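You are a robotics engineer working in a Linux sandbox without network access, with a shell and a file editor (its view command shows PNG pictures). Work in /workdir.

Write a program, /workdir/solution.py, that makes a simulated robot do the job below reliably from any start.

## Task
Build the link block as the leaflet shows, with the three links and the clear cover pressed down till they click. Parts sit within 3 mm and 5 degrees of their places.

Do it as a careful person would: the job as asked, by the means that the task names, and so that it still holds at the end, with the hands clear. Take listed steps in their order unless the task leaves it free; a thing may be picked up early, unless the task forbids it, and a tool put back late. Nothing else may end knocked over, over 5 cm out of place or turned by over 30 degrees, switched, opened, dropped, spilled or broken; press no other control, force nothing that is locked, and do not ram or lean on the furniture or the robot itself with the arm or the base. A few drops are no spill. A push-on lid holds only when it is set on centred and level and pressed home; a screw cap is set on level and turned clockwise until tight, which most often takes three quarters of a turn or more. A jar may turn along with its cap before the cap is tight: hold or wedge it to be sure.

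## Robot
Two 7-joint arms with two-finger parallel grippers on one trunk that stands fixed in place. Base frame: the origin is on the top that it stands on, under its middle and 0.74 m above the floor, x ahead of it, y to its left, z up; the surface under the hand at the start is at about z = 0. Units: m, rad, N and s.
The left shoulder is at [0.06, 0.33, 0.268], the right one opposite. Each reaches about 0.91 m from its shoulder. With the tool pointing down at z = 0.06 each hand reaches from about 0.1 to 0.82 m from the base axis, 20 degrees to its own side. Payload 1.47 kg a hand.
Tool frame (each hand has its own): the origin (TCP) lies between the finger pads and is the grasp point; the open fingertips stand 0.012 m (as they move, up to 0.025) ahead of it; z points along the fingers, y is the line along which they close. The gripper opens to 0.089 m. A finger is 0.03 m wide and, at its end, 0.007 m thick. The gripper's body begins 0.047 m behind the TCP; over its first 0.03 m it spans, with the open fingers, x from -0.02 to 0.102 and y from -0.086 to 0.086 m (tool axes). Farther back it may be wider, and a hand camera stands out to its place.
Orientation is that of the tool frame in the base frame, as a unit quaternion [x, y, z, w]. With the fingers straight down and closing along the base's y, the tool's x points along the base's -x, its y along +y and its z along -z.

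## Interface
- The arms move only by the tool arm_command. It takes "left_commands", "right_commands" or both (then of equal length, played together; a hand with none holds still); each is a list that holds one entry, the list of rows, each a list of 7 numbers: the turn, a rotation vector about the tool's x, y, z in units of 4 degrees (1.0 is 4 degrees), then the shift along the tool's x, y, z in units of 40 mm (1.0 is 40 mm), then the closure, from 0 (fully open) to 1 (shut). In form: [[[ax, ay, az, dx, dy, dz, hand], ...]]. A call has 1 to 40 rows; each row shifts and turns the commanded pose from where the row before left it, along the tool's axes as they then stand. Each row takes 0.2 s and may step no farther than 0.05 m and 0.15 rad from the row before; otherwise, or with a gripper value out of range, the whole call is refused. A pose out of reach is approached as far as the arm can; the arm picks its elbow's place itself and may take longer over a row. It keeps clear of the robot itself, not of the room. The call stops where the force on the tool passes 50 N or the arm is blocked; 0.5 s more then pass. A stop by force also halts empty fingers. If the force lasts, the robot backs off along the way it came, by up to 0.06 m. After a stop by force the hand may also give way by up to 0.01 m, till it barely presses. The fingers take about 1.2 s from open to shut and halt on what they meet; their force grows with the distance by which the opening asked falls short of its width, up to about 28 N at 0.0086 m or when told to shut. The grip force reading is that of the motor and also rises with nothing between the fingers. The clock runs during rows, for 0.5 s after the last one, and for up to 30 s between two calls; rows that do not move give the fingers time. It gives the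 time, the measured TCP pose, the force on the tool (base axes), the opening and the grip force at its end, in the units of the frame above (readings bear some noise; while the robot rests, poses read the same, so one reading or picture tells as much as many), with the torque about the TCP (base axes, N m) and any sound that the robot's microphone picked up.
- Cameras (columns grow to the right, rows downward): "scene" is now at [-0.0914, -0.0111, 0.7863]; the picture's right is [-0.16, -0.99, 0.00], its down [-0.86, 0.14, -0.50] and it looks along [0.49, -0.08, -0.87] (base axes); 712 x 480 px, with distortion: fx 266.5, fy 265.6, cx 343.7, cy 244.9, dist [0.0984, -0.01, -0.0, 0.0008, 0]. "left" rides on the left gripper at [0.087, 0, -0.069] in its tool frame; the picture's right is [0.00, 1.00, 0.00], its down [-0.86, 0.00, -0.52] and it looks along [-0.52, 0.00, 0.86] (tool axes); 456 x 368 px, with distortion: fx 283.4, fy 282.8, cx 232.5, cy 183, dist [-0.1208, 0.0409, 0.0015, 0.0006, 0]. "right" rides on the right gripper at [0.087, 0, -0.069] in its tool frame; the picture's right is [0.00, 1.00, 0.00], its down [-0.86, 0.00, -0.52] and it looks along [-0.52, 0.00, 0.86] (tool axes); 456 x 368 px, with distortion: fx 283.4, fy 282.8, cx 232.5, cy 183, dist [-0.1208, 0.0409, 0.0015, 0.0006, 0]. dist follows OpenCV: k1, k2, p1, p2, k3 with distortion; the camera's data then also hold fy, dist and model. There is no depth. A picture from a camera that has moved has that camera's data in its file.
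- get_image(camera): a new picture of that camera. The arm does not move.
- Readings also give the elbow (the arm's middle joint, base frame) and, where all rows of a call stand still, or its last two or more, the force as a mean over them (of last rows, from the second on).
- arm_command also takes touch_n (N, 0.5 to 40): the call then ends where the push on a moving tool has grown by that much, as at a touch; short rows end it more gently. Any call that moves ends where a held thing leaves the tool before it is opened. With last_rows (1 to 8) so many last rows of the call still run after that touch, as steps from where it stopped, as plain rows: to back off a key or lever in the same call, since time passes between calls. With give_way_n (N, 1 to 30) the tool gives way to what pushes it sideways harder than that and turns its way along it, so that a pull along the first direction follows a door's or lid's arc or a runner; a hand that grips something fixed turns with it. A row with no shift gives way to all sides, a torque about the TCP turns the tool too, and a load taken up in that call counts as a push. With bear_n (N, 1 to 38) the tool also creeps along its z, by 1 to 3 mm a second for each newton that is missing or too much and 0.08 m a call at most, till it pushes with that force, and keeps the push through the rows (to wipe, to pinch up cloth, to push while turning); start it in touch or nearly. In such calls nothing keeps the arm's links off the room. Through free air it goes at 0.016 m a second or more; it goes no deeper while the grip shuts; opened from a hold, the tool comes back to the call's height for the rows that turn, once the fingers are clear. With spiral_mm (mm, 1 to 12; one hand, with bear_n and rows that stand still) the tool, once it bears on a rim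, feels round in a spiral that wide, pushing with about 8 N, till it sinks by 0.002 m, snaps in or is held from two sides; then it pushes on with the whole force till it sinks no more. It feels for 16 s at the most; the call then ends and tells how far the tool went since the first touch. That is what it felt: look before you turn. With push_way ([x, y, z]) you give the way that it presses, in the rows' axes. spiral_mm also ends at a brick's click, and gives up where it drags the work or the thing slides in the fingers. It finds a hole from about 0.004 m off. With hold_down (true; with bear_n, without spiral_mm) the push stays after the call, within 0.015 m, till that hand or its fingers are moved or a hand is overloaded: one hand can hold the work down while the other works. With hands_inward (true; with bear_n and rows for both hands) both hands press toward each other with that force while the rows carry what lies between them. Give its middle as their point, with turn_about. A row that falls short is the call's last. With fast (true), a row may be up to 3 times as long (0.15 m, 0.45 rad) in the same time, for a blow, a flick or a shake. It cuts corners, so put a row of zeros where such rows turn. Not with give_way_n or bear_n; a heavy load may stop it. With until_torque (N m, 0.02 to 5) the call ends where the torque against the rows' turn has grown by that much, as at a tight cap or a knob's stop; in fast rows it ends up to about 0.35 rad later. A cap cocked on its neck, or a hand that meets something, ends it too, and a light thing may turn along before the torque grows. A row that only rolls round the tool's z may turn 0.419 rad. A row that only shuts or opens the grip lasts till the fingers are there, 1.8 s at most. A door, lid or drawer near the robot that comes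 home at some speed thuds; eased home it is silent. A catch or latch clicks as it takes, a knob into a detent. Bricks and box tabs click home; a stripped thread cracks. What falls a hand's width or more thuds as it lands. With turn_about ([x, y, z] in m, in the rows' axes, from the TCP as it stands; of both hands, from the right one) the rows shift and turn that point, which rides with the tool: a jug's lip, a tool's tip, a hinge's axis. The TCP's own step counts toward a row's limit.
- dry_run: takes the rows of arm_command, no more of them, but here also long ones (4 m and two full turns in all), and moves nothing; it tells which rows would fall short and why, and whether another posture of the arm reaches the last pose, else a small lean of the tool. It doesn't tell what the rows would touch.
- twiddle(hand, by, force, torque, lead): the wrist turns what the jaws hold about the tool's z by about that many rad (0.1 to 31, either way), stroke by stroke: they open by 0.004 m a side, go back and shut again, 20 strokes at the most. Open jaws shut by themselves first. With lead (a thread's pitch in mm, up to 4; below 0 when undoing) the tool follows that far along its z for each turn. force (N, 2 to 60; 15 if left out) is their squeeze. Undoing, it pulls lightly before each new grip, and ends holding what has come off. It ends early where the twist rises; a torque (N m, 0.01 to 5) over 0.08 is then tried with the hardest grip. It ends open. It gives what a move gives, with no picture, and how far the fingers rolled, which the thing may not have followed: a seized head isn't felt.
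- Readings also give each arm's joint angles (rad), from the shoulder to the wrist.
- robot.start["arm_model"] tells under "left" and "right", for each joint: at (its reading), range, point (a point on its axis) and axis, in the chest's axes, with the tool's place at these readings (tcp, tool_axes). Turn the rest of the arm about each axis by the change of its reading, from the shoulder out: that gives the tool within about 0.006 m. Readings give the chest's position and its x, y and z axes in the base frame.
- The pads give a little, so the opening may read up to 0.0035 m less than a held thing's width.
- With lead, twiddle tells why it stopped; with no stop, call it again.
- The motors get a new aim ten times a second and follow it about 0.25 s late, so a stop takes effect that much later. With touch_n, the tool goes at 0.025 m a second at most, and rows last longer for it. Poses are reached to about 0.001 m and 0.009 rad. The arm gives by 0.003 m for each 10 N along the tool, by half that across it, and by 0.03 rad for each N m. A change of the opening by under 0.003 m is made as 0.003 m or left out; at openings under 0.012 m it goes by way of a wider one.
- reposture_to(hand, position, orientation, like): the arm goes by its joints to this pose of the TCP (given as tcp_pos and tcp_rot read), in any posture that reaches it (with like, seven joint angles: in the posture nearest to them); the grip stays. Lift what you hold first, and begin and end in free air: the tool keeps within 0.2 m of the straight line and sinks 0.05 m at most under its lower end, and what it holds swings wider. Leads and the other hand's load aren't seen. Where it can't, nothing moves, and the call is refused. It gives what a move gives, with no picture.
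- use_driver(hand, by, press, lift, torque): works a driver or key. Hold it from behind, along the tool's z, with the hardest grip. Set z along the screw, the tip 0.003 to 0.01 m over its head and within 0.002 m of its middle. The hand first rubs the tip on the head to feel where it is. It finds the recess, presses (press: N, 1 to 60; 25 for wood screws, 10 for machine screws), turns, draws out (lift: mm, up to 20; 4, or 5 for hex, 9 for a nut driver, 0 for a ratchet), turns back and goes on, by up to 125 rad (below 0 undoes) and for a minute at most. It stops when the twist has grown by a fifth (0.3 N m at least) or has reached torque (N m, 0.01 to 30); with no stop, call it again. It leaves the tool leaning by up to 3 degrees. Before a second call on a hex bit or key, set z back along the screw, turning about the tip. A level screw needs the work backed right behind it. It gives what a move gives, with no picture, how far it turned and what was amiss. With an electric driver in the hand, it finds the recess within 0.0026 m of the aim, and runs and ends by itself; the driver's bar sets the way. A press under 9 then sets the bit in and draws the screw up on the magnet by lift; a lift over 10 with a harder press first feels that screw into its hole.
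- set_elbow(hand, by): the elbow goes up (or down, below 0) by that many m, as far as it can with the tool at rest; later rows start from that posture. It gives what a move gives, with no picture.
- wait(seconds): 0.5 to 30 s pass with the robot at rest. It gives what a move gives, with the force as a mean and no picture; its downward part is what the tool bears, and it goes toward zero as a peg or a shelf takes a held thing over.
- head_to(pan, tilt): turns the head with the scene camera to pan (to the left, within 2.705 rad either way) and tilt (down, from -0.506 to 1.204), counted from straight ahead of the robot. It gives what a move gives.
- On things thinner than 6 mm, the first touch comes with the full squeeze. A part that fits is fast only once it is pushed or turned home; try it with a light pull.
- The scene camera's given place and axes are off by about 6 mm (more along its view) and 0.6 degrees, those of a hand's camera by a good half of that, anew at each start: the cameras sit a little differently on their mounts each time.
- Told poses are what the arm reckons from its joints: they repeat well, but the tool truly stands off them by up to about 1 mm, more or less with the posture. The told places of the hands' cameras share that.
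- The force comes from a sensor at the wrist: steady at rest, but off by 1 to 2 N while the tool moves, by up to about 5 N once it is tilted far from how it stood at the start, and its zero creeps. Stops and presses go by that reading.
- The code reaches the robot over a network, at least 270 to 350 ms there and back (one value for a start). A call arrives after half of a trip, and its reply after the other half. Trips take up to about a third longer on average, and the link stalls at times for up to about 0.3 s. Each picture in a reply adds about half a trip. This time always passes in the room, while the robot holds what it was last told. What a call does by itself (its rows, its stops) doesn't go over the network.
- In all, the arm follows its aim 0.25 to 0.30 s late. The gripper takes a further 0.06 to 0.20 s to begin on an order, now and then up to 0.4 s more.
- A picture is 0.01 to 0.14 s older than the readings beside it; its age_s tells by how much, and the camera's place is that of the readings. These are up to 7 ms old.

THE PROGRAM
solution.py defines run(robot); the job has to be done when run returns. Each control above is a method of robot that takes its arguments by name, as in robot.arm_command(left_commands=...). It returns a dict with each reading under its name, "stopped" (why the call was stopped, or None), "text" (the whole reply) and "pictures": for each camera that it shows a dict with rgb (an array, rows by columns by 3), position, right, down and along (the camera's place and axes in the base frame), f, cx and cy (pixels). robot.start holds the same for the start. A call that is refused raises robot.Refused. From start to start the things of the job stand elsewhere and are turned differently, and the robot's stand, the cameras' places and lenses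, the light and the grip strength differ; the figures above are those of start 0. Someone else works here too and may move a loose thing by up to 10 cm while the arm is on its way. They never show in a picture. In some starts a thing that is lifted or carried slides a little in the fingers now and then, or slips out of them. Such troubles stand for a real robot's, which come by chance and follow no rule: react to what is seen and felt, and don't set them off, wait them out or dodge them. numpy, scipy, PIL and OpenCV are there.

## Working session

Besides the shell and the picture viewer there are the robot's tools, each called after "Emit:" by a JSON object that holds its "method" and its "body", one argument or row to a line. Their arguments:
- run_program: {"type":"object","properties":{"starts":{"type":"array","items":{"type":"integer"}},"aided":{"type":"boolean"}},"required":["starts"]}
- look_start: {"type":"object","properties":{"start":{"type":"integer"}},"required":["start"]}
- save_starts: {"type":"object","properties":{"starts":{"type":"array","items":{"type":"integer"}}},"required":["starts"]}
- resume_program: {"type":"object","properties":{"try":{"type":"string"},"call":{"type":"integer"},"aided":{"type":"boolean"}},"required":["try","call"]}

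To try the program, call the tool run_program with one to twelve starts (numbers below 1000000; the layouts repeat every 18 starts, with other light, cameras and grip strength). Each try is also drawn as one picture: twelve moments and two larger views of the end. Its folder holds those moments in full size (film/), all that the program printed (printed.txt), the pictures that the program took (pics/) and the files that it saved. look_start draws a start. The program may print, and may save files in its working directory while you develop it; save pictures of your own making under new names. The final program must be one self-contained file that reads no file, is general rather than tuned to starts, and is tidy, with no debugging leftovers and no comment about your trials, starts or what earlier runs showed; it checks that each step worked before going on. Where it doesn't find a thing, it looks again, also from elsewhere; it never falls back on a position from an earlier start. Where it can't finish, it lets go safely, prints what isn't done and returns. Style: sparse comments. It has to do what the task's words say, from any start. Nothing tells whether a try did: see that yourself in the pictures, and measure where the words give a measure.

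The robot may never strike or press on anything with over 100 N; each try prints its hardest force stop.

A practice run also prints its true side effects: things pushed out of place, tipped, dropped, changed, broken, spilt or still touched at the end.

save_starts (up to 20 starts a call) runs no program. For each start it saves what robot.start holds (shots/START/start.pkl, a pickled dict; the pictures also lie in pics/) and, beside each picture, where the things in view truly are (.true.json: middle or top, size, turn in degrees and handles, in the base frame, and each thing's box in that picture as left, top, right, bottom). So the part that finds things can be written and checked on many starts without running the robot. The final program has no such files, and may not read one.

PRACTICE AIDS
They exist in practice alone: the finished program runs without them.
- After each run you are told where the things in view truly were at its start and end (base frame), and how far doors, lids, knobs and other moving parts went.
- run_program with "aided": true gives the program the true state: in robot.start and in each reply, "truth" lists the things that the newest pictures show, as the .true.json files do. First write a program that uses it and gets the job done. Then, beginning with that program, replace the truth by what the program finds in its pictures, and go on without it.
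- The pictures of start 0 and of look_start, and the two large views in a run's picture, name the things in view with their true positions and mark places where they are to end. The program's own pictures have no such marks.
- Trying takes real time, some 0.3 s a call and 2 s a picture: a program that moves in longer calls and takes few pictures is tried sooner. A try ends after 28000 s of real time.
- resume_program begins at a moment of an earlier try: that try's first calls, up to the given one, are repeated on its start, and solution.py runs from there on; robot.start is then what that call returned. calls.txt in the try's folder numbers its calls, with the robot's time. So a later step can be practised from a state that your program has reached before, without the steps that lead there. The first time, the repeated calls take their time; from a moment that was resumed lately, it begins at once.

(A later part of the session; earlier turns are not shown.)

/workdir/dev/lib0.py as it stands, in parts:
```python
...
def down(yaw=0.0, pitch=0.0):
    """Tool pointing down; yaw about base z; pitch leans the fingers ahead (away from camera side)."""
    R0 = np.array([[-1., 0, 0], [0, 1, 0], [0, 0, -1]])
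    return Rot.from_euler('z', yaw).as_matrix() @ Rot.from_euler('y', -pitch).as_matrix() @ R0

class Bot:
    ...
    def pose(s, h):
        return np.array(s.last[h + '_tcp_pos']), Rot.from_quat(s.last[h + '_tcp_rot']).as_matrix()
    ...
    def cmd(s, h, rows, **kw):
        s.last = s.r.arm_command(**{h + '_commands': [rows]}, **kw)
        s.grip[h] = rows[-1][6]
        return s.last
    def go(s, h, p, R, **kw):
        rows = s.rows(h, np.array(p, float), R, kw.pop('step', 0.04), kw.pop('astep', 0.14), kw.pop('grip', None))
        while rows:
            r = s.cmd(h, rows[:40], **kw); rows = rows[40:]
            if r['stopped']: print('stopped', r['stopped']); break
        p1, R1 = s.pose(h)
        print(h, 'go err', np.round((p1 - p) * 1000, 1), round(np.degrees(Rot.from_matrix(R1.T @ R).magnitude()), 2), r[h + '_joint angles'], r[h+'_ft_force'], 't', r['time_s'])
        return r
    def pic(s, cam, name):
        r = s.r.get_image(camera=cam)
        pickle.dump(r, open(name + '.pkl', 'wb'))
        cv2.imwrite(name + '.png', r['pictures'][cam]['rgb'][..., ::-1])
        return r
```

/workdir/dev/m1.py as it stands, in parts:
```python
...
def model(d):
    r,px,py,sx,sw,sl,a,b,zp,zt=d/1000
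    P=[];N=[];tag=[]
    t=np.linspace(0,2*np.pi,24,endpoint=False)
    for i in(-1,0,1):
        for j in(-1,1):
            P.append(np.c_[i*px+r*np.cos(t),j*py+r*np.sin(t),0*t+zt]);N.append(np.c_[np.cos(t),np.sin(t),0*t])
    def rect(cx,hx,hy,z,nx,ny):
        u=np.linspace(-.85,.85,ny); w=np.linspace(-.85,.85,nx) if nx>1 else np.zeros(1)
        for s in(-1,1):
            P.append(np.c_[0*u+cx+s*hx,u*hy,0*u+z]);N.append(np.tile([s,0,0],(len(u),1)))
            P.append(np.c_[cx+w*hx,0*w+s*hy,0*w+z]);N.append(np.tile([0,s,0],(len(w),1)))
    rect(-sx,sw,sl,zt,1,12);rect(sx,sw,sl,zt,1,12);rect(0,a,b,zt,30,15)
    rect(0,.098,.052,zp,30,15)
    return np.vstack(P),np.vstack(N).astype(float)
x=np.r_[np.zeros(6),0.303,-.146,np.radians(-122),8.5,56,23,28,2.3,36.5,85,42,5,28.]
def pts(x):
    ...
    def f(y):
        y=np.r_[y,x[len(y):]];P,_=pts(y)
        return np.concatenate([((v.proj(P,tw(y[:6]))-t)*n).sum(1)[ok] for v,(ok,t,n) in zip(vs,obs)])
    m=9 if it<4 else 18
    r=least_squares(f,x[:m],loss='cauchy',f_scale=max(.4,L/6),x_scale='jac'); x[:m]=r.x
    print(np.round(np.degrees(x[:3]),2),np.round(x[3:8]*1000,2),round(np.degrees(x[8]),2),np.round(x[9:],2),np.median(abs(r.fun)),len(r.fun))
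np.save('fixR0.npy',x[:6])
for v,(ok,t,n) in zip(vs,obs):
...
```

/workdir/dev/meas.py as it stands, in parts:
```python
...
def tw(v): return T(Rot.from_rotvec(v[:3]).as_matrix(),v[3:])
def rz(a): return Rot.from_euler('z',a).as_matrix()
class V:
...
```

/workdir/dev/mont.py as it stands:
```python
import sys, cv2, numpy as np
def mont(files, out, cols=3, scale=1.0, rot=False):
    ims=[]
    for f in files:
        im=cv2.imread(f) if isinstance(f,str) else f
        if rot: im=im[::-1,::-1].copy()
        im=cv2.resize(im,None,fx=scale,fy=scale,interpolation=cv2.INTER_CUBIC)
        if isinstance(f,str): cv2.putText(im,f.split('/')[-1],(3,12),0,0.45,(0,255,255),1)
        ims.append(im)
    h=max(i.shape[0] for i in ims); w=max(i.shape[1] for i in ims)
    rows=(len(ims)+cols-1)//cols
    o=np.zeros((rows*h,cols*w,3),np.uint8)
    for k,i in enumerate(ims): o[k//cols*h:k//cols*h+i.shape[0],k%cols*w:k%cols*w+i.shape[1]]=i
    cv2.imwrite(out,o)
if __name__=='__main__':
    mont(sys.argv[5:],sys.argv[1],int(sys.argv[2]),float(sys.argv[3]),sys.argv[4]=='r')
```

View /tmp/a.png

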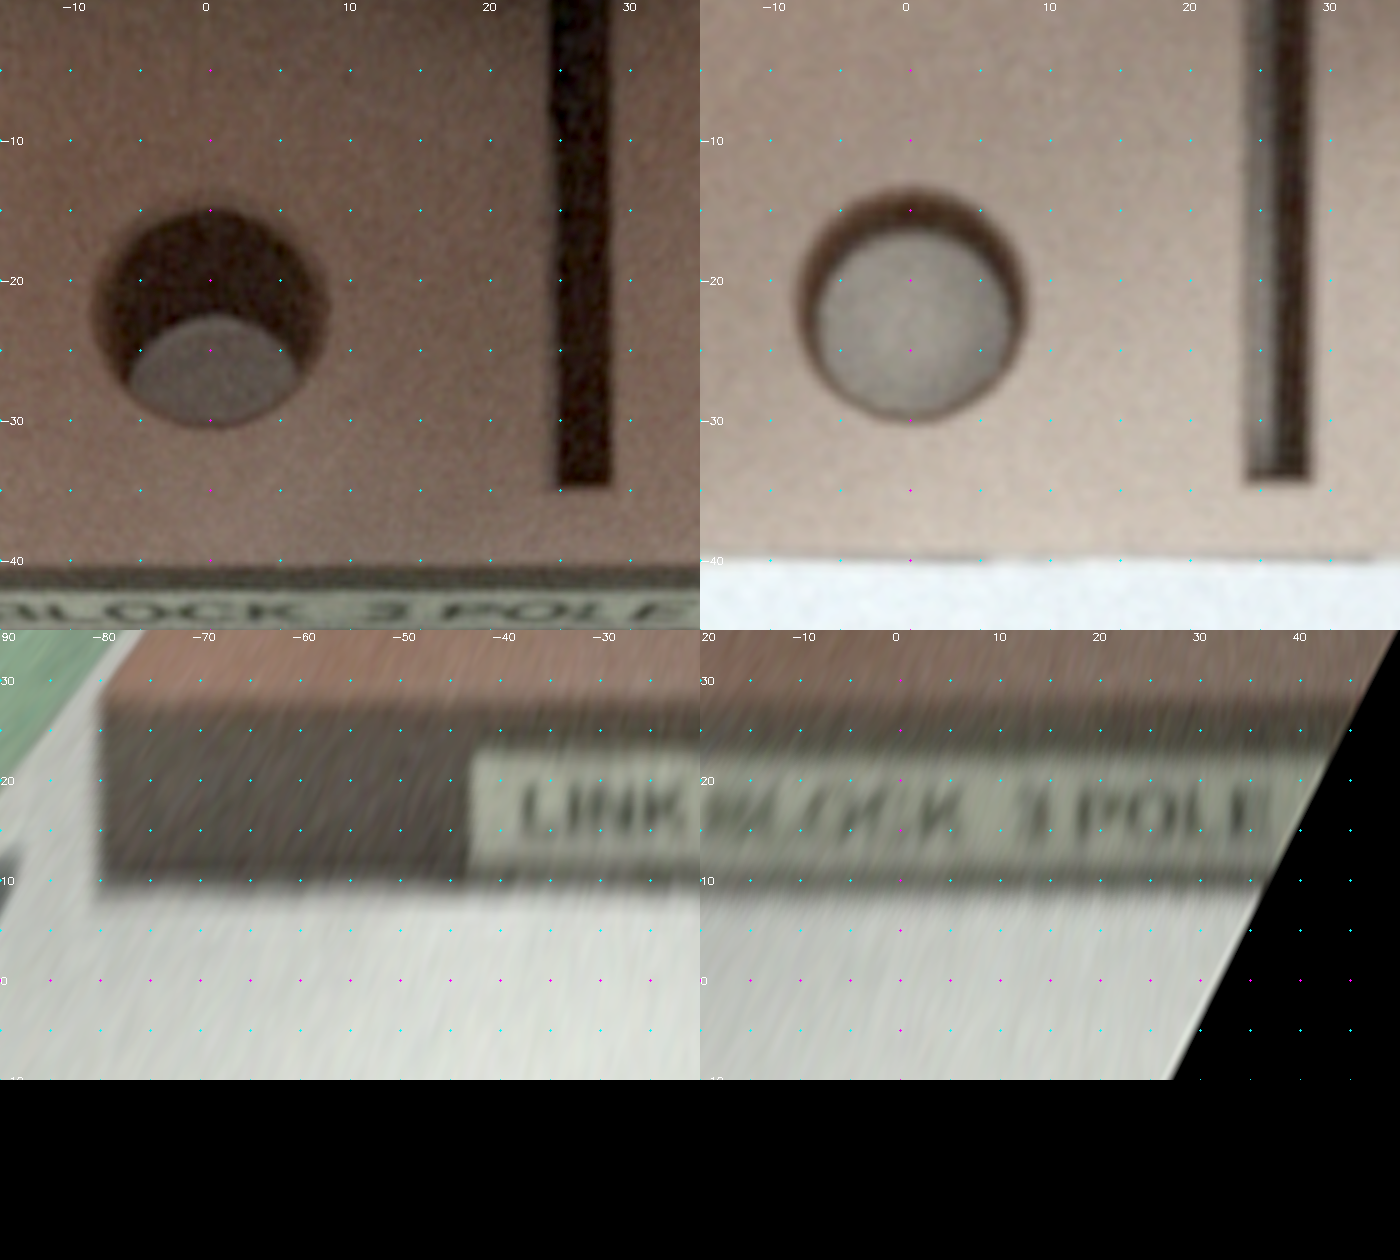

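```bash
cd /workdir/dev; cat > kin0.py <<'EOF'
import numpy as np, pickle
from scipy.spatial.transform import Rotation as Rot
from lib0 import down
def skew(a): return np.array([[0,-a[2],a[1]],[a[2],0,-a[0]],[-a[1],a[0],0]])
class Kin:
    def __init__(s,start,h):
        m=start['arm_model'][h]; c=np.array(start['chest position'])
        s.at=np.array(m['at']); s.lim=np.array(m['range']); s.pt=np.array(m['point'])+c; a=np.array(m['axis']); s.ax=a/np.linalg.norm(a,axis=1)[:,None]
        s.R=np.array(m['tool_axes']).T; s.p=np.array(m['tcp'])+c; s.K=[skew(a) for a in s.ax]; s.KK=[k@k for k in s.K]
    def fk(s,q):
        R=np.eye(3);t=np.zeros(3);P=[];A=[]
        for i in range(7):
            P.append(R@s.pt[i]+t);A.append(R@s.ax[i]); d=q[i]-s.at[i]
            E=np.eye(3)+np.sin(d)*s.K[i]+(1-np.cos(d))*s.KK[i]
            t=t+R@(s.pt[i]-E@s.pt[i]); R=R@E
        return R@s.p+t,R@s.R,np.array(P),np.array(A)
    def ik(s,p,R,q,it=60,w=np.ones(7),fix=None):
        q=np.array(q,float)
        for _ in range(it):
            p0,R0,P,A=s.fk(q); e=np.r_[p-p0,Rot.from_matrix(R@R0.T).as_rotvec()]
            if np.linalg.norm(e)<1e-5: break
            J=np.r_[np.cross(A,p0-P).T,A.T]*w
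            dq=w*(J.T@np.linalg.solve(J@J.T+1e-5*np.eye(6),e)); q+=dq*min(1,0.4/abs(dq).max())
        return q,np.linalg.norm(e)
if __name__=='__main__':
    np.set_printoptions(precision=3,suppress=True,linewidth=150)
    st=pickle.load(open('../shots/0/start.pkl','rb'))
    k=Kin(st,'right'); L=Kin(st,'left')
    print(k.fk(np.zeros(7))); print(L.fk(np.zeros(7)))
    for q in ([1.784, -1.414, -1.581, 3.094, -1.578, 1.412, -1.4],[2.182, -1.836, -1.244, 2.642, -1.429, 1.948, -3.084],[1.347, -0.445, -0.754, 2.777, -0.449, 0.75, -2.159]): print(k.fk(q)[0],k.fk(q)[2][3:5].ravel())
    def sim(k,q,p,R):
        p0,R0,_,_=k.fk(q); rv=Rot.from_matrix(R@R0.T).as_rotvec()
        for t in np.linspace(0,1,30): q,_=k.ik(p0+t*(p-p0),Rot.from_rotvec(rv*t).as_matrix()@R0,q)
        return q
    print(sim(k,k.at,np.array([.303,-.146,.1]),down()),[1.347, -0.445, -0.754, 2.777, -0.449, 0.75, -2.159])
    print(sim(L,L.at,np.array([.35,.3,.3]),down()),[0.86, -0.796, -0.532, 2.389, -0.37, 1.477, -2.637])
    print(sim(L,[0.843, -0.546, -0.831, 2.902, -0.614, 0.726, -2.564],np.array([.326,.293,.075]),down(np.radians(45))),[0.703, -0.482, -0.667, 2.915, -0.478, 0.675, -1.874])
    print(sim(L,[1.471, -0.595, -1.443, 2.491, -0.787, 0.908, -2.539],np.array([0.455, 0.031, 0.1]),down()),[2.724, -0.593, -1.976, 2.063, -0.684, 0.949, -2.019])
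    print(sim(k,[1.007, -0.789, -0.723, 2.758, -0.86, 0.857, -2.244],np.array([0.40,-.146,.19]),down(0,.35)),[1.232, -0.515, -0.644, 2.627, -0.749, 0.78, -2.028])
    for kk,p in ((L,[.165,.361,.06]),(L,[.173,.293,.06]),(L,[.214,.289,.06]),(L,[.147,.236,.03]),(k,[.194,-.34,.09]),(k,[.165,.361,.06])):
        print(p)
        seen=[]
        rng=np.random.default_rng(0)
        for i in range(300):
            q,e=kk.ik(np.array(p),down(),rng.uniform(kk.lim[:,0],kk.lim[:,1]))
            q=np.mod(q+np.pi,2*np.pi)-np.pi; q[3]%=2*np.pi
            if e<1e-4 and (q[:6]>kk.lim[:6,0]).all() and (q[:6]<kk.lim[:6,1]).all(): seen.append((kk.fk(q)[2][3][2],q))
        seen.sort(key=lambda a:-a[0])
        for z,q in seen[::max(1,len(seen)//6)]: print('  ',round(z,3),q,kk.fk(q)[2][4])
EOF
python3 kin0.py
```

```text
(array([-0.041, -0.33 ,  1.15 ]), array([[-1.,  0.,  0.],
       [-0., -1., -0.],
       [ 0., -0.,  1.]]), array([[ 0.06 , -0.33 ,  0.268],
       [ 0.06 , -0.33 ,  0.268],
       [ 0.06 , -0.33 ,  0.561],
       [ 0.113, -0.33 ,  0.561],
       [ 0.035, -0.33 ,  0.904],
       [ 0.035, -0.33 ,  0.904],
       [-0.041, -0.33 ,  1.001]]), array([[ 0.,  0.,  1.],
       [-0.,  1.,  0.],
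       [ 0., -0.,  1.],
       [-0.,  1., -0.],
       [ 0.,  0.,  1.],
       [-0.,  1.,  0.],
       [ 0., -0.,  1.]]))
(array([-0.041,  0.33 ,  1.15 ]), array([[-1.,  0., -0.],
       [-0., -1., -0.],
       [-0., -0.,  1.]]), array([[ 0.06 ,  0.33 ,  0.268],
       [ 0.06 ,  0.33 ,  0.268],
       [ 0.06 ,  0.33 ,  0.561],
       [ 0.112,  0.33 ,  0.561],
       [ 0.035,  0.33 ,  0.904],
       [ 0.035,  0.33 ,  0.904],
       [-0.041,  0.33 ,  1.001]]), array([[ 0.,  0., -1.],
       [-0.,  1.,  0.],
       [-0.,  0., -1.],
       [-0.,  1.,  0.],
       [-0., -0., -1.],
       [ 0.,  1.,  0.],
       [ 0.,  0., -1.]]))
[ 0.182 -0.18   0.013] [ 0.173 -0.602  0.313  0.194 -0.255  0.26 ]
[ 0.307 -0.139  0.103] [ 0.266 -0.537  0.208  0.311 -0.218  0.349]
[ 0.303 -0.146  0.099] [ 0.075 -0.427  0.549  0.261 -0.209  0.346]
[ 1.35  -0.449 -0.756  2.777 -0.45   0.754 -2.158] [1.347, -0.445, -0.754, 2.777, -0.449, 0.75, -2.159]
[ 0.874 -0.793 -0.538  2.385 -0.375  1.481 -2.628] [0.86, -0.796, -0.532, 2.389, -0.37, 1.477, -2.637]
[ 0.708 -0.486 -0.675  2.917 -0.486  0.675 -1.873] [0.703, -0.482, -0.667, 2.915, -0.478, 0.675, -1.874]
[ 2.716 -0.592 -1.969  2.073 -0.689  0.941 -2.013] [2.724, -0.593, -1.976, 2.063, -0.684, 0.949, -2.019]
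[ 1.215 -0.515 -0.629  2.632 -0.74   0.773 -2.034] [1.232, -0.515, -0.644, 2.627, -0.749, 0.78, -2.028]
[0.165, 0.361, 0.06]
   0.56 [ 2.653  0.379 -3.005  2.974 -3.045 -0.545 -0.445] [0.234 0.394 0.307]
   0.557 [-0.755 -0.406  0.313  2.982 -2.91  -0.559 -0.663] [0.225 0.408 0.307]
   0.55 [-1.06  -0.473  0.506  3.003 -2.738 -0.597 -0.941] [0.21  0.422 0.307]
   0.54 [-2.439  0.554  2.507  3.027  2.599 -0.649  0.591] [0.228 0.319 0.307]
   0.517 [ 1.633  0.694 -2.369  3.065 -2.428 -0.75  -1.431] [0.176 0.436 0.307]
   0.48 [ 1.135 -0.881 -0.896  3.107  2.267 -0.903  1.1  ] [0.199 0.293 0.307]
   0.439 [ 1.259 -1.051 -0.985  3.137  2.158 -1.053  1.255] [0.189 0.289 0.307]
[0.173, 0.293, 0.06]
   0.561 [ 0.683 -0.351 -0.258  2.946  2.971 -0.542  0.586] [0.236 0.251 0.307]
   0.556 [ 2.76   0.407 -2.658  2.963 -2.794 -0.571 -0.229] [0.247 0.31  0.307]
   0.549 [ 2.563  0.467 -2.533  2.981 -2.672 -0.605 -0.417] [0.242 0.324 0.307]
   0.531 [-1.662  0.601  2.371  3.019  2.478 -0.694  1.346] [0.19  0.219 0.307]
   0.511 [ 1.63  -0.72  -0.861  3.049  2.354 -0.783  1.529] [0.176 0.217 0.307]
   0.448 [-1.282  1.005  2.124  3.103  2.144 -1.026  1.821] [0.154 0.219 0.307]
[0.214, 0.289, 0.06]
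   0.565 [-0.017 -0.19   0.235  2.807 -3.053 -0.521  0.137] [0.289 0.279 0.307]
   0.563 [-2.128  0.241  2.522  2.819  2.867 -0.537  0.645] [0.275 0.243 0.307]
   0.558 [ 1.272 -0.311 -0.808  2.836  2.716 -0.565  0.854] [0.264 0.232 0.307]
   0.543 [ 1.551 -0.467 -0.983  2.877  2.473 -0.649  1.183] [0.243 0.219 0.307]
   0.494 [ 1.798 -0.771 -1.128  2.944  2.174 -0.87   1.563] [0.214 0.213 0.307]
   0.399 [ 1.702  1.166 -1.896  2.998 -1.95  -1.216 -1.294] [0.235 0.362 0.307]
   0.273 [ 2.07  -1.595 -1.344  3.031  1.794 -1.62   1.962] [0.185 0.219 0.307]
[0.147, 0.236, 0.03]
   0.566 [-2.041  0.167  2.92   2.923  3.043 -0.383  0.972] [0.19  0.173 0.277]
   0.564 [-1.647  0.201  2.614  2.934  2.877 -0.394  1.221] [0.173 0.165 0.277]
   0.56 [-0.213 -0.286  0.78   2.964 -2.645 -0.43   0.089] [0.223 0.229 0.277]
   0.545 [-0.987  0.447  2.186  3.021  2.361 -0.526  1.957] [0.118 0.166 0.277]
   0.474 [-0.797 -0.859  1.194  3.11  -1.973 -0.871 -0.758] [0.202 0.288 0.277]
   0.378 [-0.588  1.225  1.782  3.144  1.781 -1.224  2.555] [0.084 0.194 0.277]
   0.252 [ 2.598 -1.635 -1.528  3.158  1.615 -1.634  2.614] [0.081 0.198 0.277]
[0.194, -0.34, 0.09]
   0.559 [ 2.866  0.39  -2.998  2.866 -3.053 -0.664 -0.212] [ 0.268 -0.356  0.337]
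   0.553 [-0.699 -0.447  0.438  2.88  -2.85  -0.693 -0.526] [ 0.26  -0.378  0.337]
   0.54 [-1.016 -0.55   0.64   2.905 -2.667 -0.752 -0.81 ] [ 0.247 -0.395  0.337]
   0.513 [ 1.143 -0.715 -0.798  2.944  2.475 -0.862  0.957] [ 0.238 -0.278  0.337]
   0.454 [-1.727  0.994  2.2    2.999  2.266 -1.082  1.284] [ 0.215 -0.267  0.337]
   0.39 [-1.722 -1.237  1.022  3.037 -2.148 -1.293 -1.629] [ 0.19  -0.416  0.337]
   0.283 [-1.392  1.601  2.037  3.083  2.034 -1.627  1.697] [ 0.184 -0.264  0.337]
[0.165, 0.361, 0.06]
   0.374 [ 1.436  1.03  -0.031  0.956  0.029  1.156 -1.734] [0.153 0.286 0.307]
   0.368 [-1.54  -1.061  2.774  0.947  0.346  1.185 -1.86 ] [0.143 0.288 0.307]
   0.357 [ 1.125  1.121  0.628  0.931 -0.593  1.24  -1.495] [0.171 0.285 0.307]
   0.339 [ 1.816  1.222 -0.93   0.909  0.886  1.336 -2.033] [0.131 0.293 0.307]
   0.291 [-1.239 -1.488  1.604  0.878  1.486  1.599 -2.116] [0.126 0.296 0.307]
   0.233 [-1.34  -1.805  0.88   0.905  2.216  1.922 -2.042] [0.13  0.293 0.307]
   0.2 [ 1.545  1.972 -2.896  0.951  2.88   2.094 -1.827] [0.146 0.287 0.307]
```

```bash
cd /workdir; cat > solution.py <<'EOF'
import sys; sys.path.insert(0, '/workdir/dev')
from lib0 import *
from kin0 import Kin
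np.set_printoptions(precision=3, suppress=True, linewidth=150)
def run(robot):
    b = Bot(robot); K = {h: Kin(robot.start, h) for h in ('left', 'right')}
    def rep(h, p, R, seed):
        q, e = K[h].ik(np.array(p, float), R, seed)
        q[6] = (q[6] + np.pi) % (2 * np.pi) - np.pi
        q0 = np.array(b.last[h + '_joint angles']); t0 = b.last['time_s']
        try:
            b.last = robot.reposture_to(hand=h, position=[float(x) for x in p], orientation=[float(x) for x in Rot.from_matrix(R).as_quat()], like=[float(x) for x in q])
        except robot.Refused as ex:
            print('refused', h, p, q, ex); return False
        q1 = np.array(b.last[h + '_joint angles'])
        print(h, 'rep', p, 'dq', abs(q1 - q0).max().round(2), 'dt', round(b.last['time_s'] - t0, 1), 'qerr', q1 - q, 'perr', (b.pose(h)[0] - p) * 1000, b.last['stopped'], b.last['text'].split('\n')[-1][:150])
        return True
    def seed(h, p, flip=False):
        s = 1 if h == 'right' else -1
        a = s * np.arctan2(p[1] + s * 0.33, p[0] - 0.06)
        return [a + 0.5, -0.4, -0.3, 2.9, 2.8, -0.55, 0] if flip else [a, -0.2, 0, 2.3, 0, 0.9, -1.5]
    def to(h, p, R, flip=False): return rep(h, p, R, seed(h, p, flip))
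    to('right', [0.3, -0.4, 0.3], down(-1.5))
    c = np.array([0.303, -0.146, 0.0])
    for k, (yaw, z) in enumerate([(-32, 0.12), (30, 0.1), (90, 0.12), (148, 0.12), (200, 0.1)]):
        to('left', c + [0, 0, z], down(np.radians(yaw))); b.pic('left', 'lbase%d' % k)
    t = np.array([0.316, 0.15, 0])
    to('left', t + [0, 0, 0.12], down(np.radians(109)))
    for k, (yaw, z, pitch) in enumerate([(109, 0.07, 0), (199, 0.07, 0), (199, 0.06, 0.6), (109, 0.06, 0.6), (109, 0.085, -0.5)]):
        b.go('left', t + [0, 0, z], down(np.radians(yaw), pitch)); b.pic('left', 'lterm%d' % k)
    b.go('left', t + [0, 0, 0.15], down(np.radians(109)))
    p = np.array([0.165, 0.361, 0.15])
    for yaw in (0, 90, 180, 270):
        if to('left', p, down(np.radians(yaw)), True):
            print(yaw, robot.dry_run(left_commands=[[[0, 0, 0, 0, 0, 0.5, 0.6]] * 6])['text'])
    if to('left', [0.187, 0.313, 0.12], down(np.radians(-77)), True):
        b.go('left', [0.187, 0.313, 0.04], down(np.radians(-77))); b.pic('left', 'llink0')
        b.go('left', [0.187, 0.313, 0.06], down(np.radians(-77), -0.3)); b.pic('left', 'llink1')
        b.go('left', [0.187, 0.313, 0.15], down(np.radians(-77)))
    to('left', [0.386, 0.151, 0.15], down(np.radians(180)))
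    b.go('left', [0.386, 0.151, 0.06], down(np.radians(180), 0.5)); b.pic('left', 'llink2')
    b.go('left', [0.386, 0.151, 0.15], down(np.radians(180)))
    to('left', [0.3, 0.0, 0.25], down(0))
    to('right', [0.3, -0.14, 0.26], down(np.radians(90), np.radians(60)))
    b.pic('right', 'hand0')
    b.go('left', [0.3, 0.0, 0.25], down(np.radians(90))); b.pic('right', 'hand1')
    b.cmd('left', [[0, 0, 0, 0, 0, 0, 0.6]]); b.pic('right', 'hand2')
    b.go('left', [0.3, 0.0, 0.25], down(np.radians(180))); b.pic('right', 'hand3')
    b.go('right', [0.3, -0.25, 0.33], down(np.radians(90), np.radians(100))); b.pic('right', 'hand4')
    b.go('left', [0.3, 0.0, 0.25], down(np.radians(90))); b.pic('right', 'hand5')
    b.pic('scene', 'hand6')
    to('left', [0.3, 0.3, 0.25], down(np.radians(90)))
    to('right', [0.3, -0.3, 0.25], down(0))
    to('right', [0.62, -0.146, 0.1], down(0))
EOF
```

```text
(no output)
```

Emit:
{"method": "run_program", "body": {
  "starts": [0],
  "aided": true
}}

```text
start 0: the program ran to its end; ended at 81 s after 49 calls; force stops 1, the hardest at 50 N; side effects: links leaflet is still touched; picture: runs/005_start0/film.png
truly, at the start (base frame, m): link block base middle [0.303, -0.146, 0.014], turned -122.0 degrees; large fork terminal middle [0.326, 0.293, 0.025], turned 135.0 degrees; large fork terminal middle [0.355, 0.011, 0.025], turned -170.0 degrees; large fork terminal middle [0.215, 0.164, 0.025], turned -179.0 degrees; large fork terminal middle [0.444, 0.214, 0.025], turned -167.0 degrees; large fork terminal middle [0.316, 0.15, 0.029], turned 109.0 degrees; large fork terminal middle [0.439, 0.322, 0.008], turned -25.0 degrees; blue barrier middle [0.314, -0.384, 0.041], turned -91.0 degrees;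 blue barrier middle [0.312, -0.474, 0.041], turned -91.0 degrees; copper link middle [0.187, 0.313, 0.007], turned -77.0 degrees; copper link middle [0.386, 0.151, 0.022], turned -90.0 degrees; copper link middle [0.455, 0.031, 0.007], turned -16.0 degrees; clear cover middle [0.428, -0.476, 0.062], turned 91.0 degrees; link block leaflet middle [0.603, -0.146, 0.133], turned -90.0 degrees; black parts board middle [0.33, 0.15, 0.009], turned -90.0 degrees; black parts board middle [0.365, -0.431, 0.009], turned -91.0 degrees
truly, at the end (base frame, m): link block base middle [0.303, -0.146, 0.014], turned -122.0 degrees; large fork terminal middle [0.326, 0.293, 0.025], turned 135.0 degrees; large fork terminal middle [0.355, 0.011, 0.025], turned -170.0 degrees; large fork terminal middle [0.215, 0.164, 0.025], turned -179.0 degrees; large fork terminal middle [0.444, 0.214, 0.025], turned -167.0 degrees; large fork terminal middle [0.316, 0.15, 0.029], turned 109.0 degrees; large fork terminal middle [0.439, 0.322, 0.008], turned -25.0 degrees; blue barrier middle [0.314, -0.384, 0.041], turned -91.0 degrees; blue barrier middle [0.312, -0.474, 0.041], turned -91.0 degrees; copper link middle [0.187, 0.313, 0.007], turned -77.0 degrees; copper link middle [0.386, 0.151, 0.022], turned -90.0 degrees; copper link middle [0.455, 0.031, 0.007], turned -16.0 degrees; clear cover middle [0.428, -0.476, 0.062], turned 91.0 degrees; link block leaflet middle [0.654, -0.14, 0.133], turned -90.0 degrees; black parts board middle [0.33, 0.15, 0.009], turned -90.0 degrees; black parts board middle [0.365, -0.431, 0.009], turned -91.0 degrees
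 -0.744] [0.1, -0.5, 0.2] t 35.9
refused left [0.165 0.361 0.15 ] [ 0.166 -0.702 -0.245  2.858  2.952 -0.979  0.085] it found no way there; nothing moved
refused left [0.165 0.361 0.15 ] [-0.38  -0.664  0.052  2.85   3.181 -0.956  1.209] it found no way there; nothing moved
refused left [0.165 0.361 0.15 ] [ 1.201 -1.182 -0.663  2.957  2.515 -1.33  -2.057] it found no way there; nothing moved
refused left [0.165 0.361 0.15 ] [ 0.711 -0.871 -0.504  2.895  2.713 -1.092 -0.993] it found no way there; nothing moved
refused left [0.187, 0.313, 0.12] [ 0.92  -0.625 -0.493  2.874  2.77  -0.869 -0.588] it found no way there; nothing moved
left rep [0.386, 0.151, 0.15] dq 1.19 dt 3.9 qerr [-0.017  0.     0.014 -0.002  0.009  0.004 -0.013] perr [0.3 0.  0. ] None head pan, tilt: [-0.161, 1.049]
left go err [0.3 0.  0.1] 0.42 [0.234, 0.304, 0.171, 2.173, 0.15, 1.129, 0.311] [-0.1, -0.3, 0.6] t 41.5
left go err [-0.5  0.1 -0.7] 0.4 [0.283, -0.22, 0.218, 2.512, 0.061, 0.852, 0.457] [-0.1, 0.0, 0.1] t 43.6
left rep [0.3, 0.0, 0.25] dq 2.65 dt 4.0 qerr [-0.028 -0.004  0.026  0.004  0.005 -0.003 -0.003] perr [-0.6  0.3  0.3] None head pan, tilt: [-0.161, 1.049]
right rep [0.3, -0.14, 0.26] dq 4.05 dt 5.6 qerr [-0.028  0.064  0.036  0.006  0.101 -0.029 -0.079] perr [ 0.4 -0.4 -0.6] None head pan, tilt: [-0.161, 1.049]
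left go err [ 0.5 -0.3 -0.5] 0.23 [0.812, -0.216, 0.12, 2.206, 0.026, 1.154, -0.654] [0.0, -0.1, 0.0] t 56.9
left go err [ 0.1 -0.5  0.2] 0.26 [0.702, -0.223, 0.22, 2.206, 0.058, 1.154, 0.894] [-0.1, 0.0, 0.0] t 63.0
right go err [-0.1 -0.1  0.7] 0.39 [0.754, -1.728, -1.52, 2.836, 0.112, 1.103, 1.672] [0.7, 1.4, 0.0] t 65.3
left go err [ 0.1 -0.6 -0.2] 0.23 [0.831, -0.216, 0.103, 2.204, 0.023, 1.154, -0.644] [0.1, 0.1, 0.1] t 69.0
left rep [0.3, 0.3, 0.25] dq 0.8 dt 3.1 qerr [ 0.008  0.001 -0.008  0.    -0.006 -0.001  0.005] perr [ 0.1  0.4 -0.2] None head pan, tilt: [-0.161, 1.049]
right rep [0.3, -0.3, 0.25] dq 4.53 dt 6.1 qerr [ 0.031 -0.003 -0.024 -0.003 -0.02   0.004  0.019] perr [ 0.3 -0.2  0.2] None head pan, tilt: [-0.161, 1.049]
right rep [0.62, -0.146, 0.1] dq 1.32 dt 2.6 qerr [ 0.011 -0.082 -0.016  0.047 -0.009  0.05  -0.004] perr [-15.6  -9.8  25. ] stopped (right hand): the force on the tool passed its limit at 50 N (the readings are from after the stop); the commanded pose is now the measured one stopped (right hand): the force on the tool passed its limit at 50 N (the readings are from after the stop); the commanded pose is now the measured on
```

```bash
cd /workdir; cat runs/005*/printed.txt | cut -c1-330 | head -24
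```

```text
right rep [0.3, -0.4, 0.3] dq 1.65 dt 2.8 qerr [ 0.037  0.002 -0.025 -0.002 -0.019  0.002  0.024] perr [ 0.  -0.1 -0.3] None head pan, tilt: [-0.161, 1.049]
left rep [ 0.303 -0.146  0.12 ] dq 0.75 dt 2.0 qerr [-0.034  0.001  0.038 -0.    -0.017  0.001  0.017] perr [-0.2 -0.3 -0.3] None head pan, tilt: [-0.161, 1.049]
left rep [ 0.303 -0.146  0.1  ] dq 1.08 dt 2.7 qerr [-0.03  -0.001  0.032 -0.001 -0.017  0.002  0.009] perr [ 0.1  0.1 -0.2] None head pan, tilt: [-0.161, 1.049]
left rep [ 0.303 -0.146  0.12 ] dq 1.06 dt 2.7 qerr [-0.029 -0.002  0.031  0.    -0.014  0.001  0.012] perr [-0.4 -0.6  0.6] None head pan, tilt: [-0.161, 1.049]
left rep [ 0.303 -0.146  0.12 ] dq 1.0 dt 2.9 qerr [-0.004 -0.001  0.002  0.002  0.003 -0.     0.001] perr [-0.2  0.   0. ] None head pan, tilt: [-0.161, 1.049]
left rep [ 0.303 -0.146  0.1  ] dq 0.91 dt 2.6 qerr [-0.016 -0.     0.016  0.001 -0.005 -0.     0.008] perr [-0.4 -0.3 -0.3] None head pan, tilt: [-0.161, 1.049]
left rep [0.316 0.15  0.12 ] dq 2.12 dt 4.0 qerr [-0.003 -0.003  0.003  0.001 -0.001  0.001 -0.004] perr [0.1 0.  0.4] None head pan, tilt: [-0.161, 1.049]
left go err [-0.3  0.  -0.8] 0.17 [0.513, -0.213, 0.106, 2.796, 0.045, 0.559, -0.66] [-0.2, -0.4, 0.2] t 20.9
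left go err [-0.2  0.1  0.4] 0.34 [0.3, -0.23, 0.339, 2.796, 0.141, 0.564, 0.845] [0.0, -0.1, 0.1] t 24.6
left go err [-0.1  0.3  0.6] 0.11 [0.22, 0.152, 0.148, 2.421, 0.4, 1.084, 0.424] [-0.3, -0.3, 0.2] t 26.9
left go err [ 0.  -0.5  0.3] 0.38 [0.442, 0.229, 0.347, 2.32, -0.342, 1.194, -0.22] [0.0, 0.0, -0.1] t 30.7
left go err [ 0.2  0.4 -0.1] 0.2 [0.885, -0.428, -0.323, 3.021, 0.915, 0.215, -1.545] [-0.1, 0.0, -0.1] t 33.7
left go err [-0.5  0.6  0.3] 0.52 [0.346, -0.459, 0.267, 2.704, 0.154, 0.883, -0.744] [0.1, -0.5, 0.2] t 35.9
refused left [0.165 0.361 0.15 ] [ 0.166 -0.702 -0.245  2.858  2.952 -0.979  0.085] it found no way there; nothing moved
refused left [0.165 0.361 0.15 ] [-0.38  -0.664  0.052  2.85   3.181 -0.956  1.209] it found no way there; nothing moved
refused left [0.165 0.361 0.15 ] [ 1.201 -1.182 -0.663  2.957  2.515 -1.33  -2.057] it found no way there; nothing moved
refused left [0.165 0.361 0.15 ] [ 0.711 -0.871 -0.504  2.895  2.713 -1.092 -0.993] it found no way there; nothing moved
refused left [0.187, 0.313, 0.12] [ 0.92  -0.625 -0.493  2.874  2.77  -0.869 -0.588] it found no way there; nothing moved
left rep [0.386, 0.151, 0.15] dq 1.19 dt 3.9 qerr [-0.017  0.     0.014 -0.002  0.009  0.004 -0.013] perr [0.3 0.  0. ] None head pan, tilt: [-0.161, 1.049]
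left go err [0.3 0.  0.1] 0.42 [0.234, 0.304, 0.171, 2.173, 0.15, 1.129, 0.311] [-0.1, -0.3, 0.6] t 41.5
left go err [-0.5  0.1 -0.7] 0.4 [0.283, -0.22, 0.218, 2.512, 0.061, 0.852, 0.457] [-0.1, 0.0, 0.1] t 43.6
left rep [0.3, 0.0, 0.25] dq 2.65 dt 4.0 qerr [-0.028 -0.004  0.026  0.004  0.005 -0.003 -0.003] perr [-0.6  0.3  0.3] None head pan, tilt: [-0.161, 1.049]
right rep [0.3, -0.14, 0.26] dq 4.05 dt 5.6 qerr [-0.028  0.064  0.036  0.006  0.101 -0.029 -0.079] perr [ 0.4 -0.4 -0.6] None head pan, tilt: [-0.161, 1.049]
left go err [ 0.5 -0.3 -0.5] 0.23 [0.812, -0.216, 0.12, 2.206, 0.026, 1.154, -0.654] [0.0, -0.1, 0.0] t 56.9
```

```bash
cd /workdir/runs/005_start0; python3 ../../dev/mont.py /tmp/a.png 3 1.1 r hand[0-5].png lterm2.png lterm3.png llink2.png lbase3.png lterm4.png lterm1.png
```

```text
(no output)
```

View /tmp/a.png

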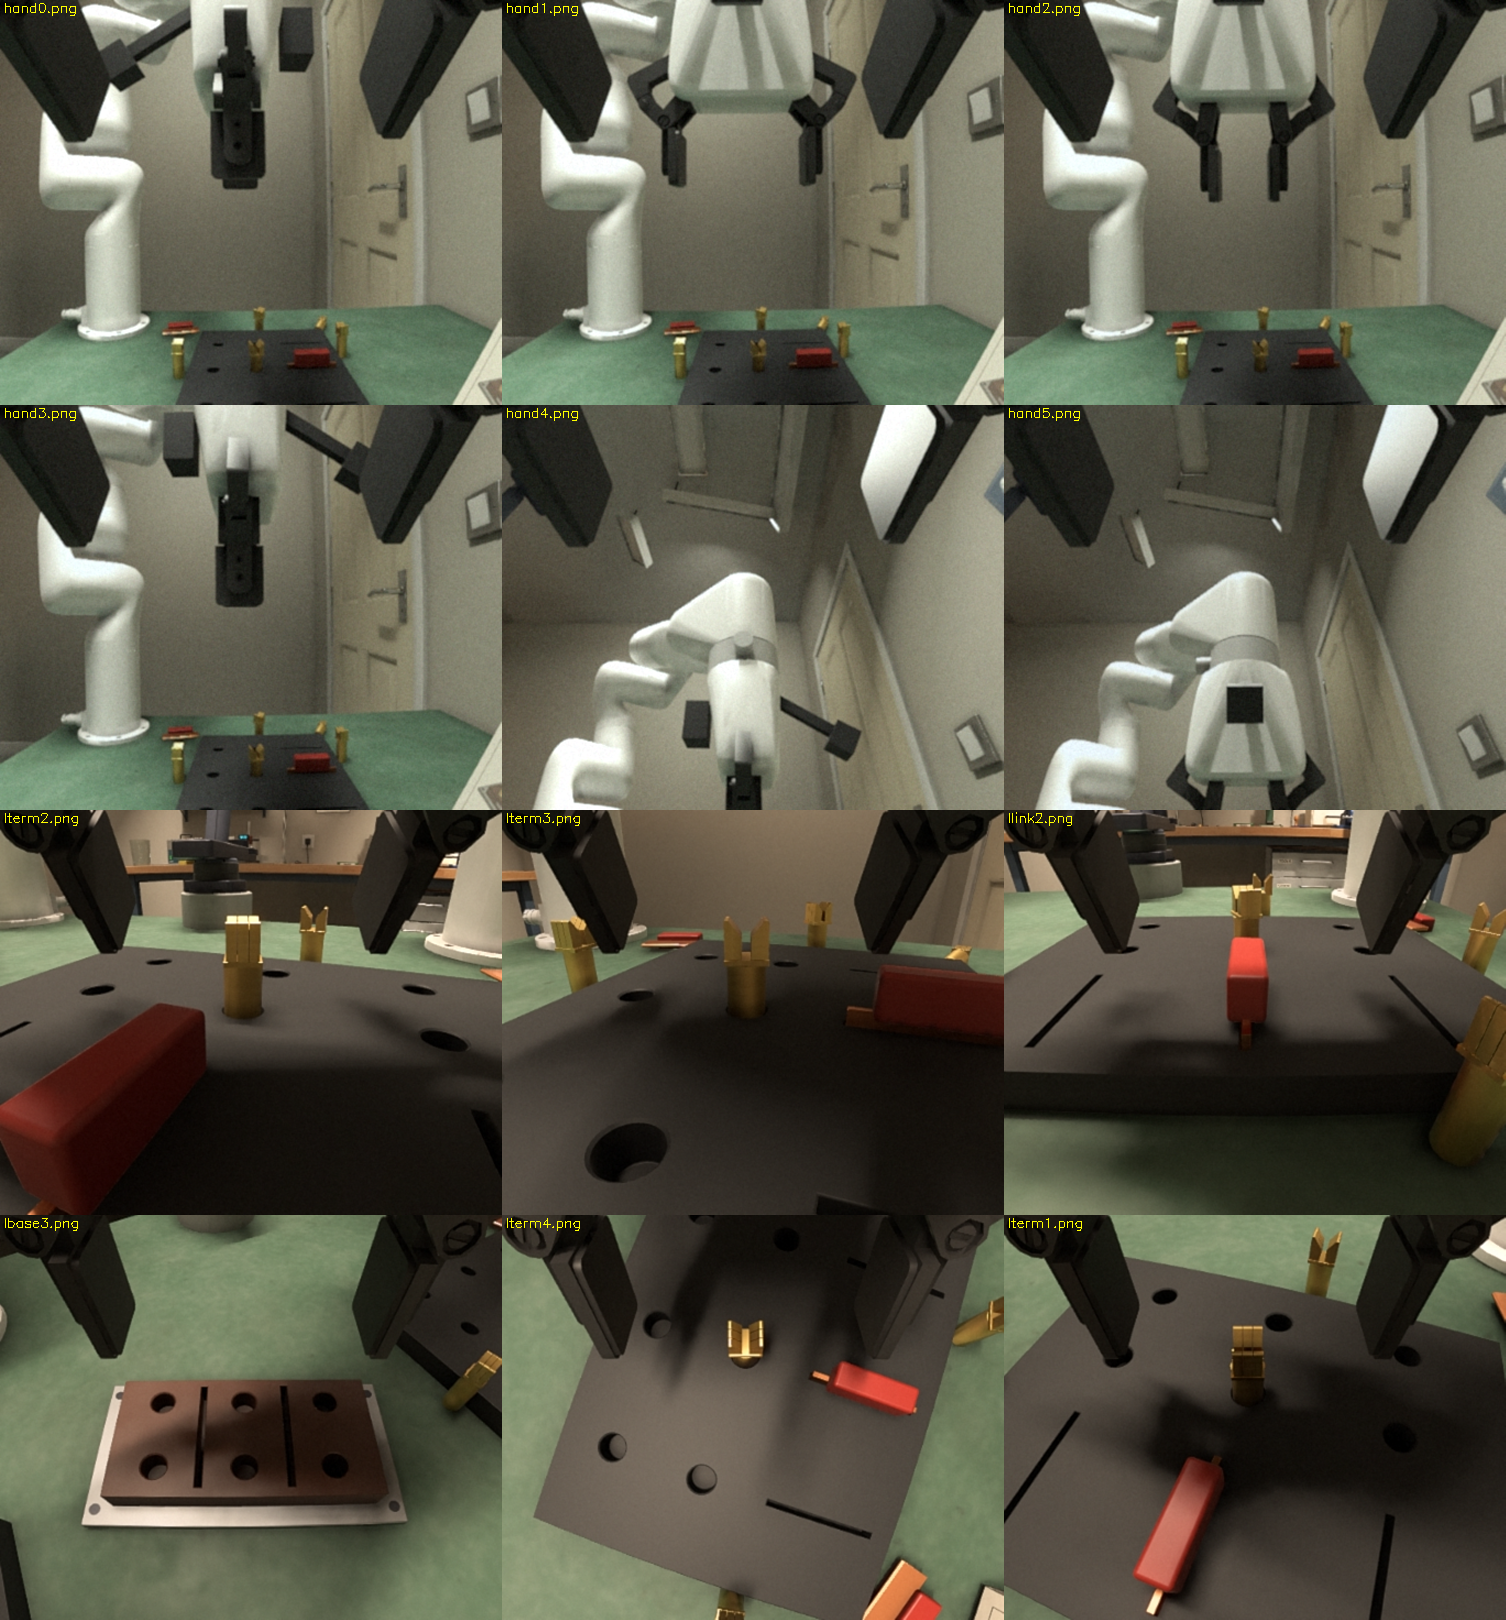

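```bash
cd /workdir/dev; python3 - <<'EOF'
import re
s=open('m1.py').read()
s=s[:s.index("np.save('fixR0")]
s=s.replace("files=[","import sys\nfiles=[f'../runs/005_start0/lbase{k}.pkl' for k in range(5)] if sys.argv[1]=='L' else [")
s=s.replace("r,px,py,sx,sw,sl,a,b,zp,zt=d/1000","r,px,py,sx,sw,sl,a,b,zp,pa,pb=d/1000; zt=.028").replace("rect(0,.098,.052,zp,30,15)","rect(0,pa,pb,zp,30,15)")
s=s.replace("8.5,56,23,28,2.3,36.5,85,42,5,28.]","8.,52,22,26,2.3,34.5,80,40,9,92,52]").replace("9 if it<4 else 18","9 if it<6 else 20")
s+="    if it==5: np.save('fix%s0.npy'%sys.argv[1],x[:6])\n"
open('m1.py','w').write(s)
EOF
python3 m1.py R | tail -5;  python3 m1.py L | tail -5
```

```text
[0.16 0.12 0.41] [  -3.71    1.52   11.54  303.19 -145.73] -121.2 [ 8.  52.  22.  26.   2.3 34.5 80.  40.   9.  92.  52. ] 0.4918561572632062 3166
[0.16 0.13 0.34] [  -3.67    1.56   11.61  303.22 -145.67] -121.13 [ 7.89 51.95 22.14 26.05  2.27 34.65 80.09 39.98  8.56 91.06 51.68] 0.402590864343426 3115
[0.15 0.12 0.3 ] [  -3.64    1.56   11.57  303.21 -145.65] -121.08 [ 7.87 51.94 22.17 26.06  2.27 34.64 80.12 39.96  8.53 90.67 51.67] 0.39347657332214875 3021
[0.17 0.09 0.31] [  -3.55    1.62   11.56  303.23 -145.64] -121.1 [ 7.87 51.94 22.2  26.06  2.27 34.63 80.11 39.94  8.54 90.46 51.67] 0.41831365829540446 3019
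[0.17 0.08 0.33] [  -3.5     1.63   11.57  303.25 -145.63] -121.12 [ 7.86 51.91 22.19 26.06  2.27 34.64 80.11 39.94  8.57 90.28 51.66] 0.44002790294052596 3024
[ -0.05   7.14 -12.34] [ -22.32    1.19   -3.8   303.89 -147.03] -107.24 [ 8.  52.  22.  26.   2.3 34.5 80.  40.   9.  92.  52. ] 0.2913089523609507 1611
[-0.07  5.65 -9.76] [-1.7620e+01  1.8000e-01 -1.2500e+00  3.0391e+02 -1.4704e+02] -110.24 [ 7.76 51.11 21.7  25.64  2.24 34.01 78.7  39.29  8.91 91.77 50.75] 0.2906082489668148 1614
[-0.1   5.27 -9.1 ] [-1.6550e+01 -1.0000e-01 -1.7200e+00  3.0391e+02 -1.4706e+02] -111.02 [ 7.76 51.22 21.73 25.7   2.25 34.08 78.85 39.36  8.71 92.58 50.82] 0.26672852877569375 1588
[-0.09  2.39 -4.37] [  -7.98   -1.14   -2.16  303.89 -147.12] -116.54 [ 7.75 51.16 21.7  25.67  2.23 34.05 78.78 39.3   8.47 92.75 50.77] 0.258504228649733 1577
[-0.08  1.96 -3.6 ] [  -6.7    -1.19   -2.26  303.9  -147.13] -117.43 [ 7.75 51.17 21.69 25.67  2.24 34.07 78.8  39.3   8.38 92.8  50.78] 0.2596260099944733 1570
```

```bash
cd /workdir/dev; sed -i 's/40,9,92,52\]/40,8,98,52]/; s/return np.concatenate(\[((v.proj(P,tw(y\[:6\]))-t)\*n).sum(1)\[ok\] for v,(ok,t,n) in zip(vs,obs)\])/return np.concatenate([((v.proj(P,tw(y[:6]))-t)*n).sum(1)[ok] for v,(ok,t,n) in zip(vs,obs)]+[np.repeat(y[:3]\/.02,40)])/' m1.py; python3 m1.py R | tail -5;  python3 m1.py L | tail -5
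cat > m2.py <<'EOF'
from meas import *
from mont import mont
def L(n,run='005'):
    v=V(f'../runs/{run}_start0/{n}.pkl'); v.fix=tw(np.load('fixL0.npy' if v.name=='left' else 'fixR0.npy')); return v
t=[.316,.15,.004]; R=rz(np.radians(109)); Z=[0,0,1]
ims=[L('lterm3').rect(t-R[:,0]*.007,R[:,1],Z,(-15,15),(10,55),14),L('lterm2').rect(t-R[:,1]*.007,R[:,0],Z,(-15,15),(10,55),14),L('lterm4').rect(np.array(t)+[0,0,.05],R[:,1],R[:,0],(-15,15),(-25,20),14)]
ims.append(L('llink2').rect([.386+.021,.151,.004],[0,1,0],Z,(-15,15),(0,45),14))
mont(ims,'/tmp/a.png',4)
R=rz(np.radians(-16))
ims=[L('link0','003').rect([.455,.031,z],R[:,1],R[:,0],(-40,40),(-25,25),10) for z in (.009,.014)]
R=rz(np.radians(-25))
ims+=[L('term3','003').rect([.439,.322,.008],R[:,1],R[:,0],(-35,35),(-20,20),10)]
ims.append(L('link1','003').rect([.386,.151,.04],[1,0,0],[0,1,0],(-40,40),(-20,20),10))
mont(ims,'/tmp/b.png',2)
ims=[L('hand2').rect([.3,-.012,.25],[1,0,0],Z,(-90,90),(-35,130),4,10),L('hand1').rect([.3,-.012,.25],[1,0,0],Z,(-100,100),(-35,130),4,10),L('hand0').rect([.3,-.05,.25],[1,0,0],Z,(-100,70),(-35,130),4,10),L('hand3').rect([.3,0,.25],[1,0,0],Z,(-70,120),(-35,130),4,10)]
mont(ims,'/tmp/c.png',2)
EOF
python3 m2.py
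```

```text
[0.23 0.09 0.3 ] [  -3.62    1.72   11.41  303.23 -145.77] -121.08 [ 8.  52.  22.  26.   2.3 34.5 80.  40.   8.  98.  52. ] 0.4847848508043987 3411
[0.14 0.1  0.33] [  -3.58    1.53   11.67  303.21 -145.66] -121.12 [ 7.88 51.93 22.16 26.03  2.26 34.64 80.06 39.95  8.41 97.37 51.63] 0.38559741261108105 3368
[0.16 0.1  0.33] [  -3.58    1.56   11.62  303.21 -145.65] -121.12 [ 7.86 51.91 22.16 26.04  2.27 34.63 80.08 39.94  8.43 97.37 51.63] 0.30039580774571323 3277
[0.15 0.1  0.34] [  -3.56    1.54   11.58  303.19 -145.63] -121.13 [ 7.86 51.91 22.2  26.04  2.27 34.65 80.1  39.94  8.44 97.39 51.66] 0.29944935212373147 3272
[0.14 0.1  0.34] [  -3.58    1.52   11.61  303.2  -145.63] -121.13 [ 7.86 51.89 22.19 26.05  2.26 34.65 80.1  39.94  8.48 97.36 51.64] 0.2859129262022218 3266
[ 0.17 -0.16 -0.1 ] [  -0.34   -0.6    -5.54  303.86 -147.2 ] -121.5 [ 8.  52.  22.  26.   2.3 34.5 80.  40.   8.  98.  52. ] 0.2935984612006576 1842
[-0.   -0.14 -0.09] [  -0.43   -1.16   -2.49  303.88 -147.17] -121.52 [ 7.77 51.22 21.71 25.67  2.24 34.07 78.84 39.33  8.71 95.93 50.87] 0.25975334845021014 1822
[-0.01 -0.14 -0.08] [  -0.45   -1.18   -2.65  303.88 -147.17] -121.53 [ 7.77 51.28 21.73 25.71  2.24 34.11 78.91 39.35  8.62 96.05 50.89] 0.2492757346136572 1798
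[-0.01 -0.15 -0.09] [  -0.42   -1.2    -2.65  303.88 -147.17] -121.52 [ 7.76 51.25 21.73 25.71  2.23 34.13 78.9  39.34  8.56 96.06 50.89] 0.24830804823566102 1797
[-0.01 -0.15 -0.09] [  -0.39   -1.18   -2.75  303.88 -147.17] -121.52 [ 7.77 51.27 21.75 25.71  2.24 34.14 78.96 39.35  8.51 96.13 50.91] 0.24825175035345823 1790
```

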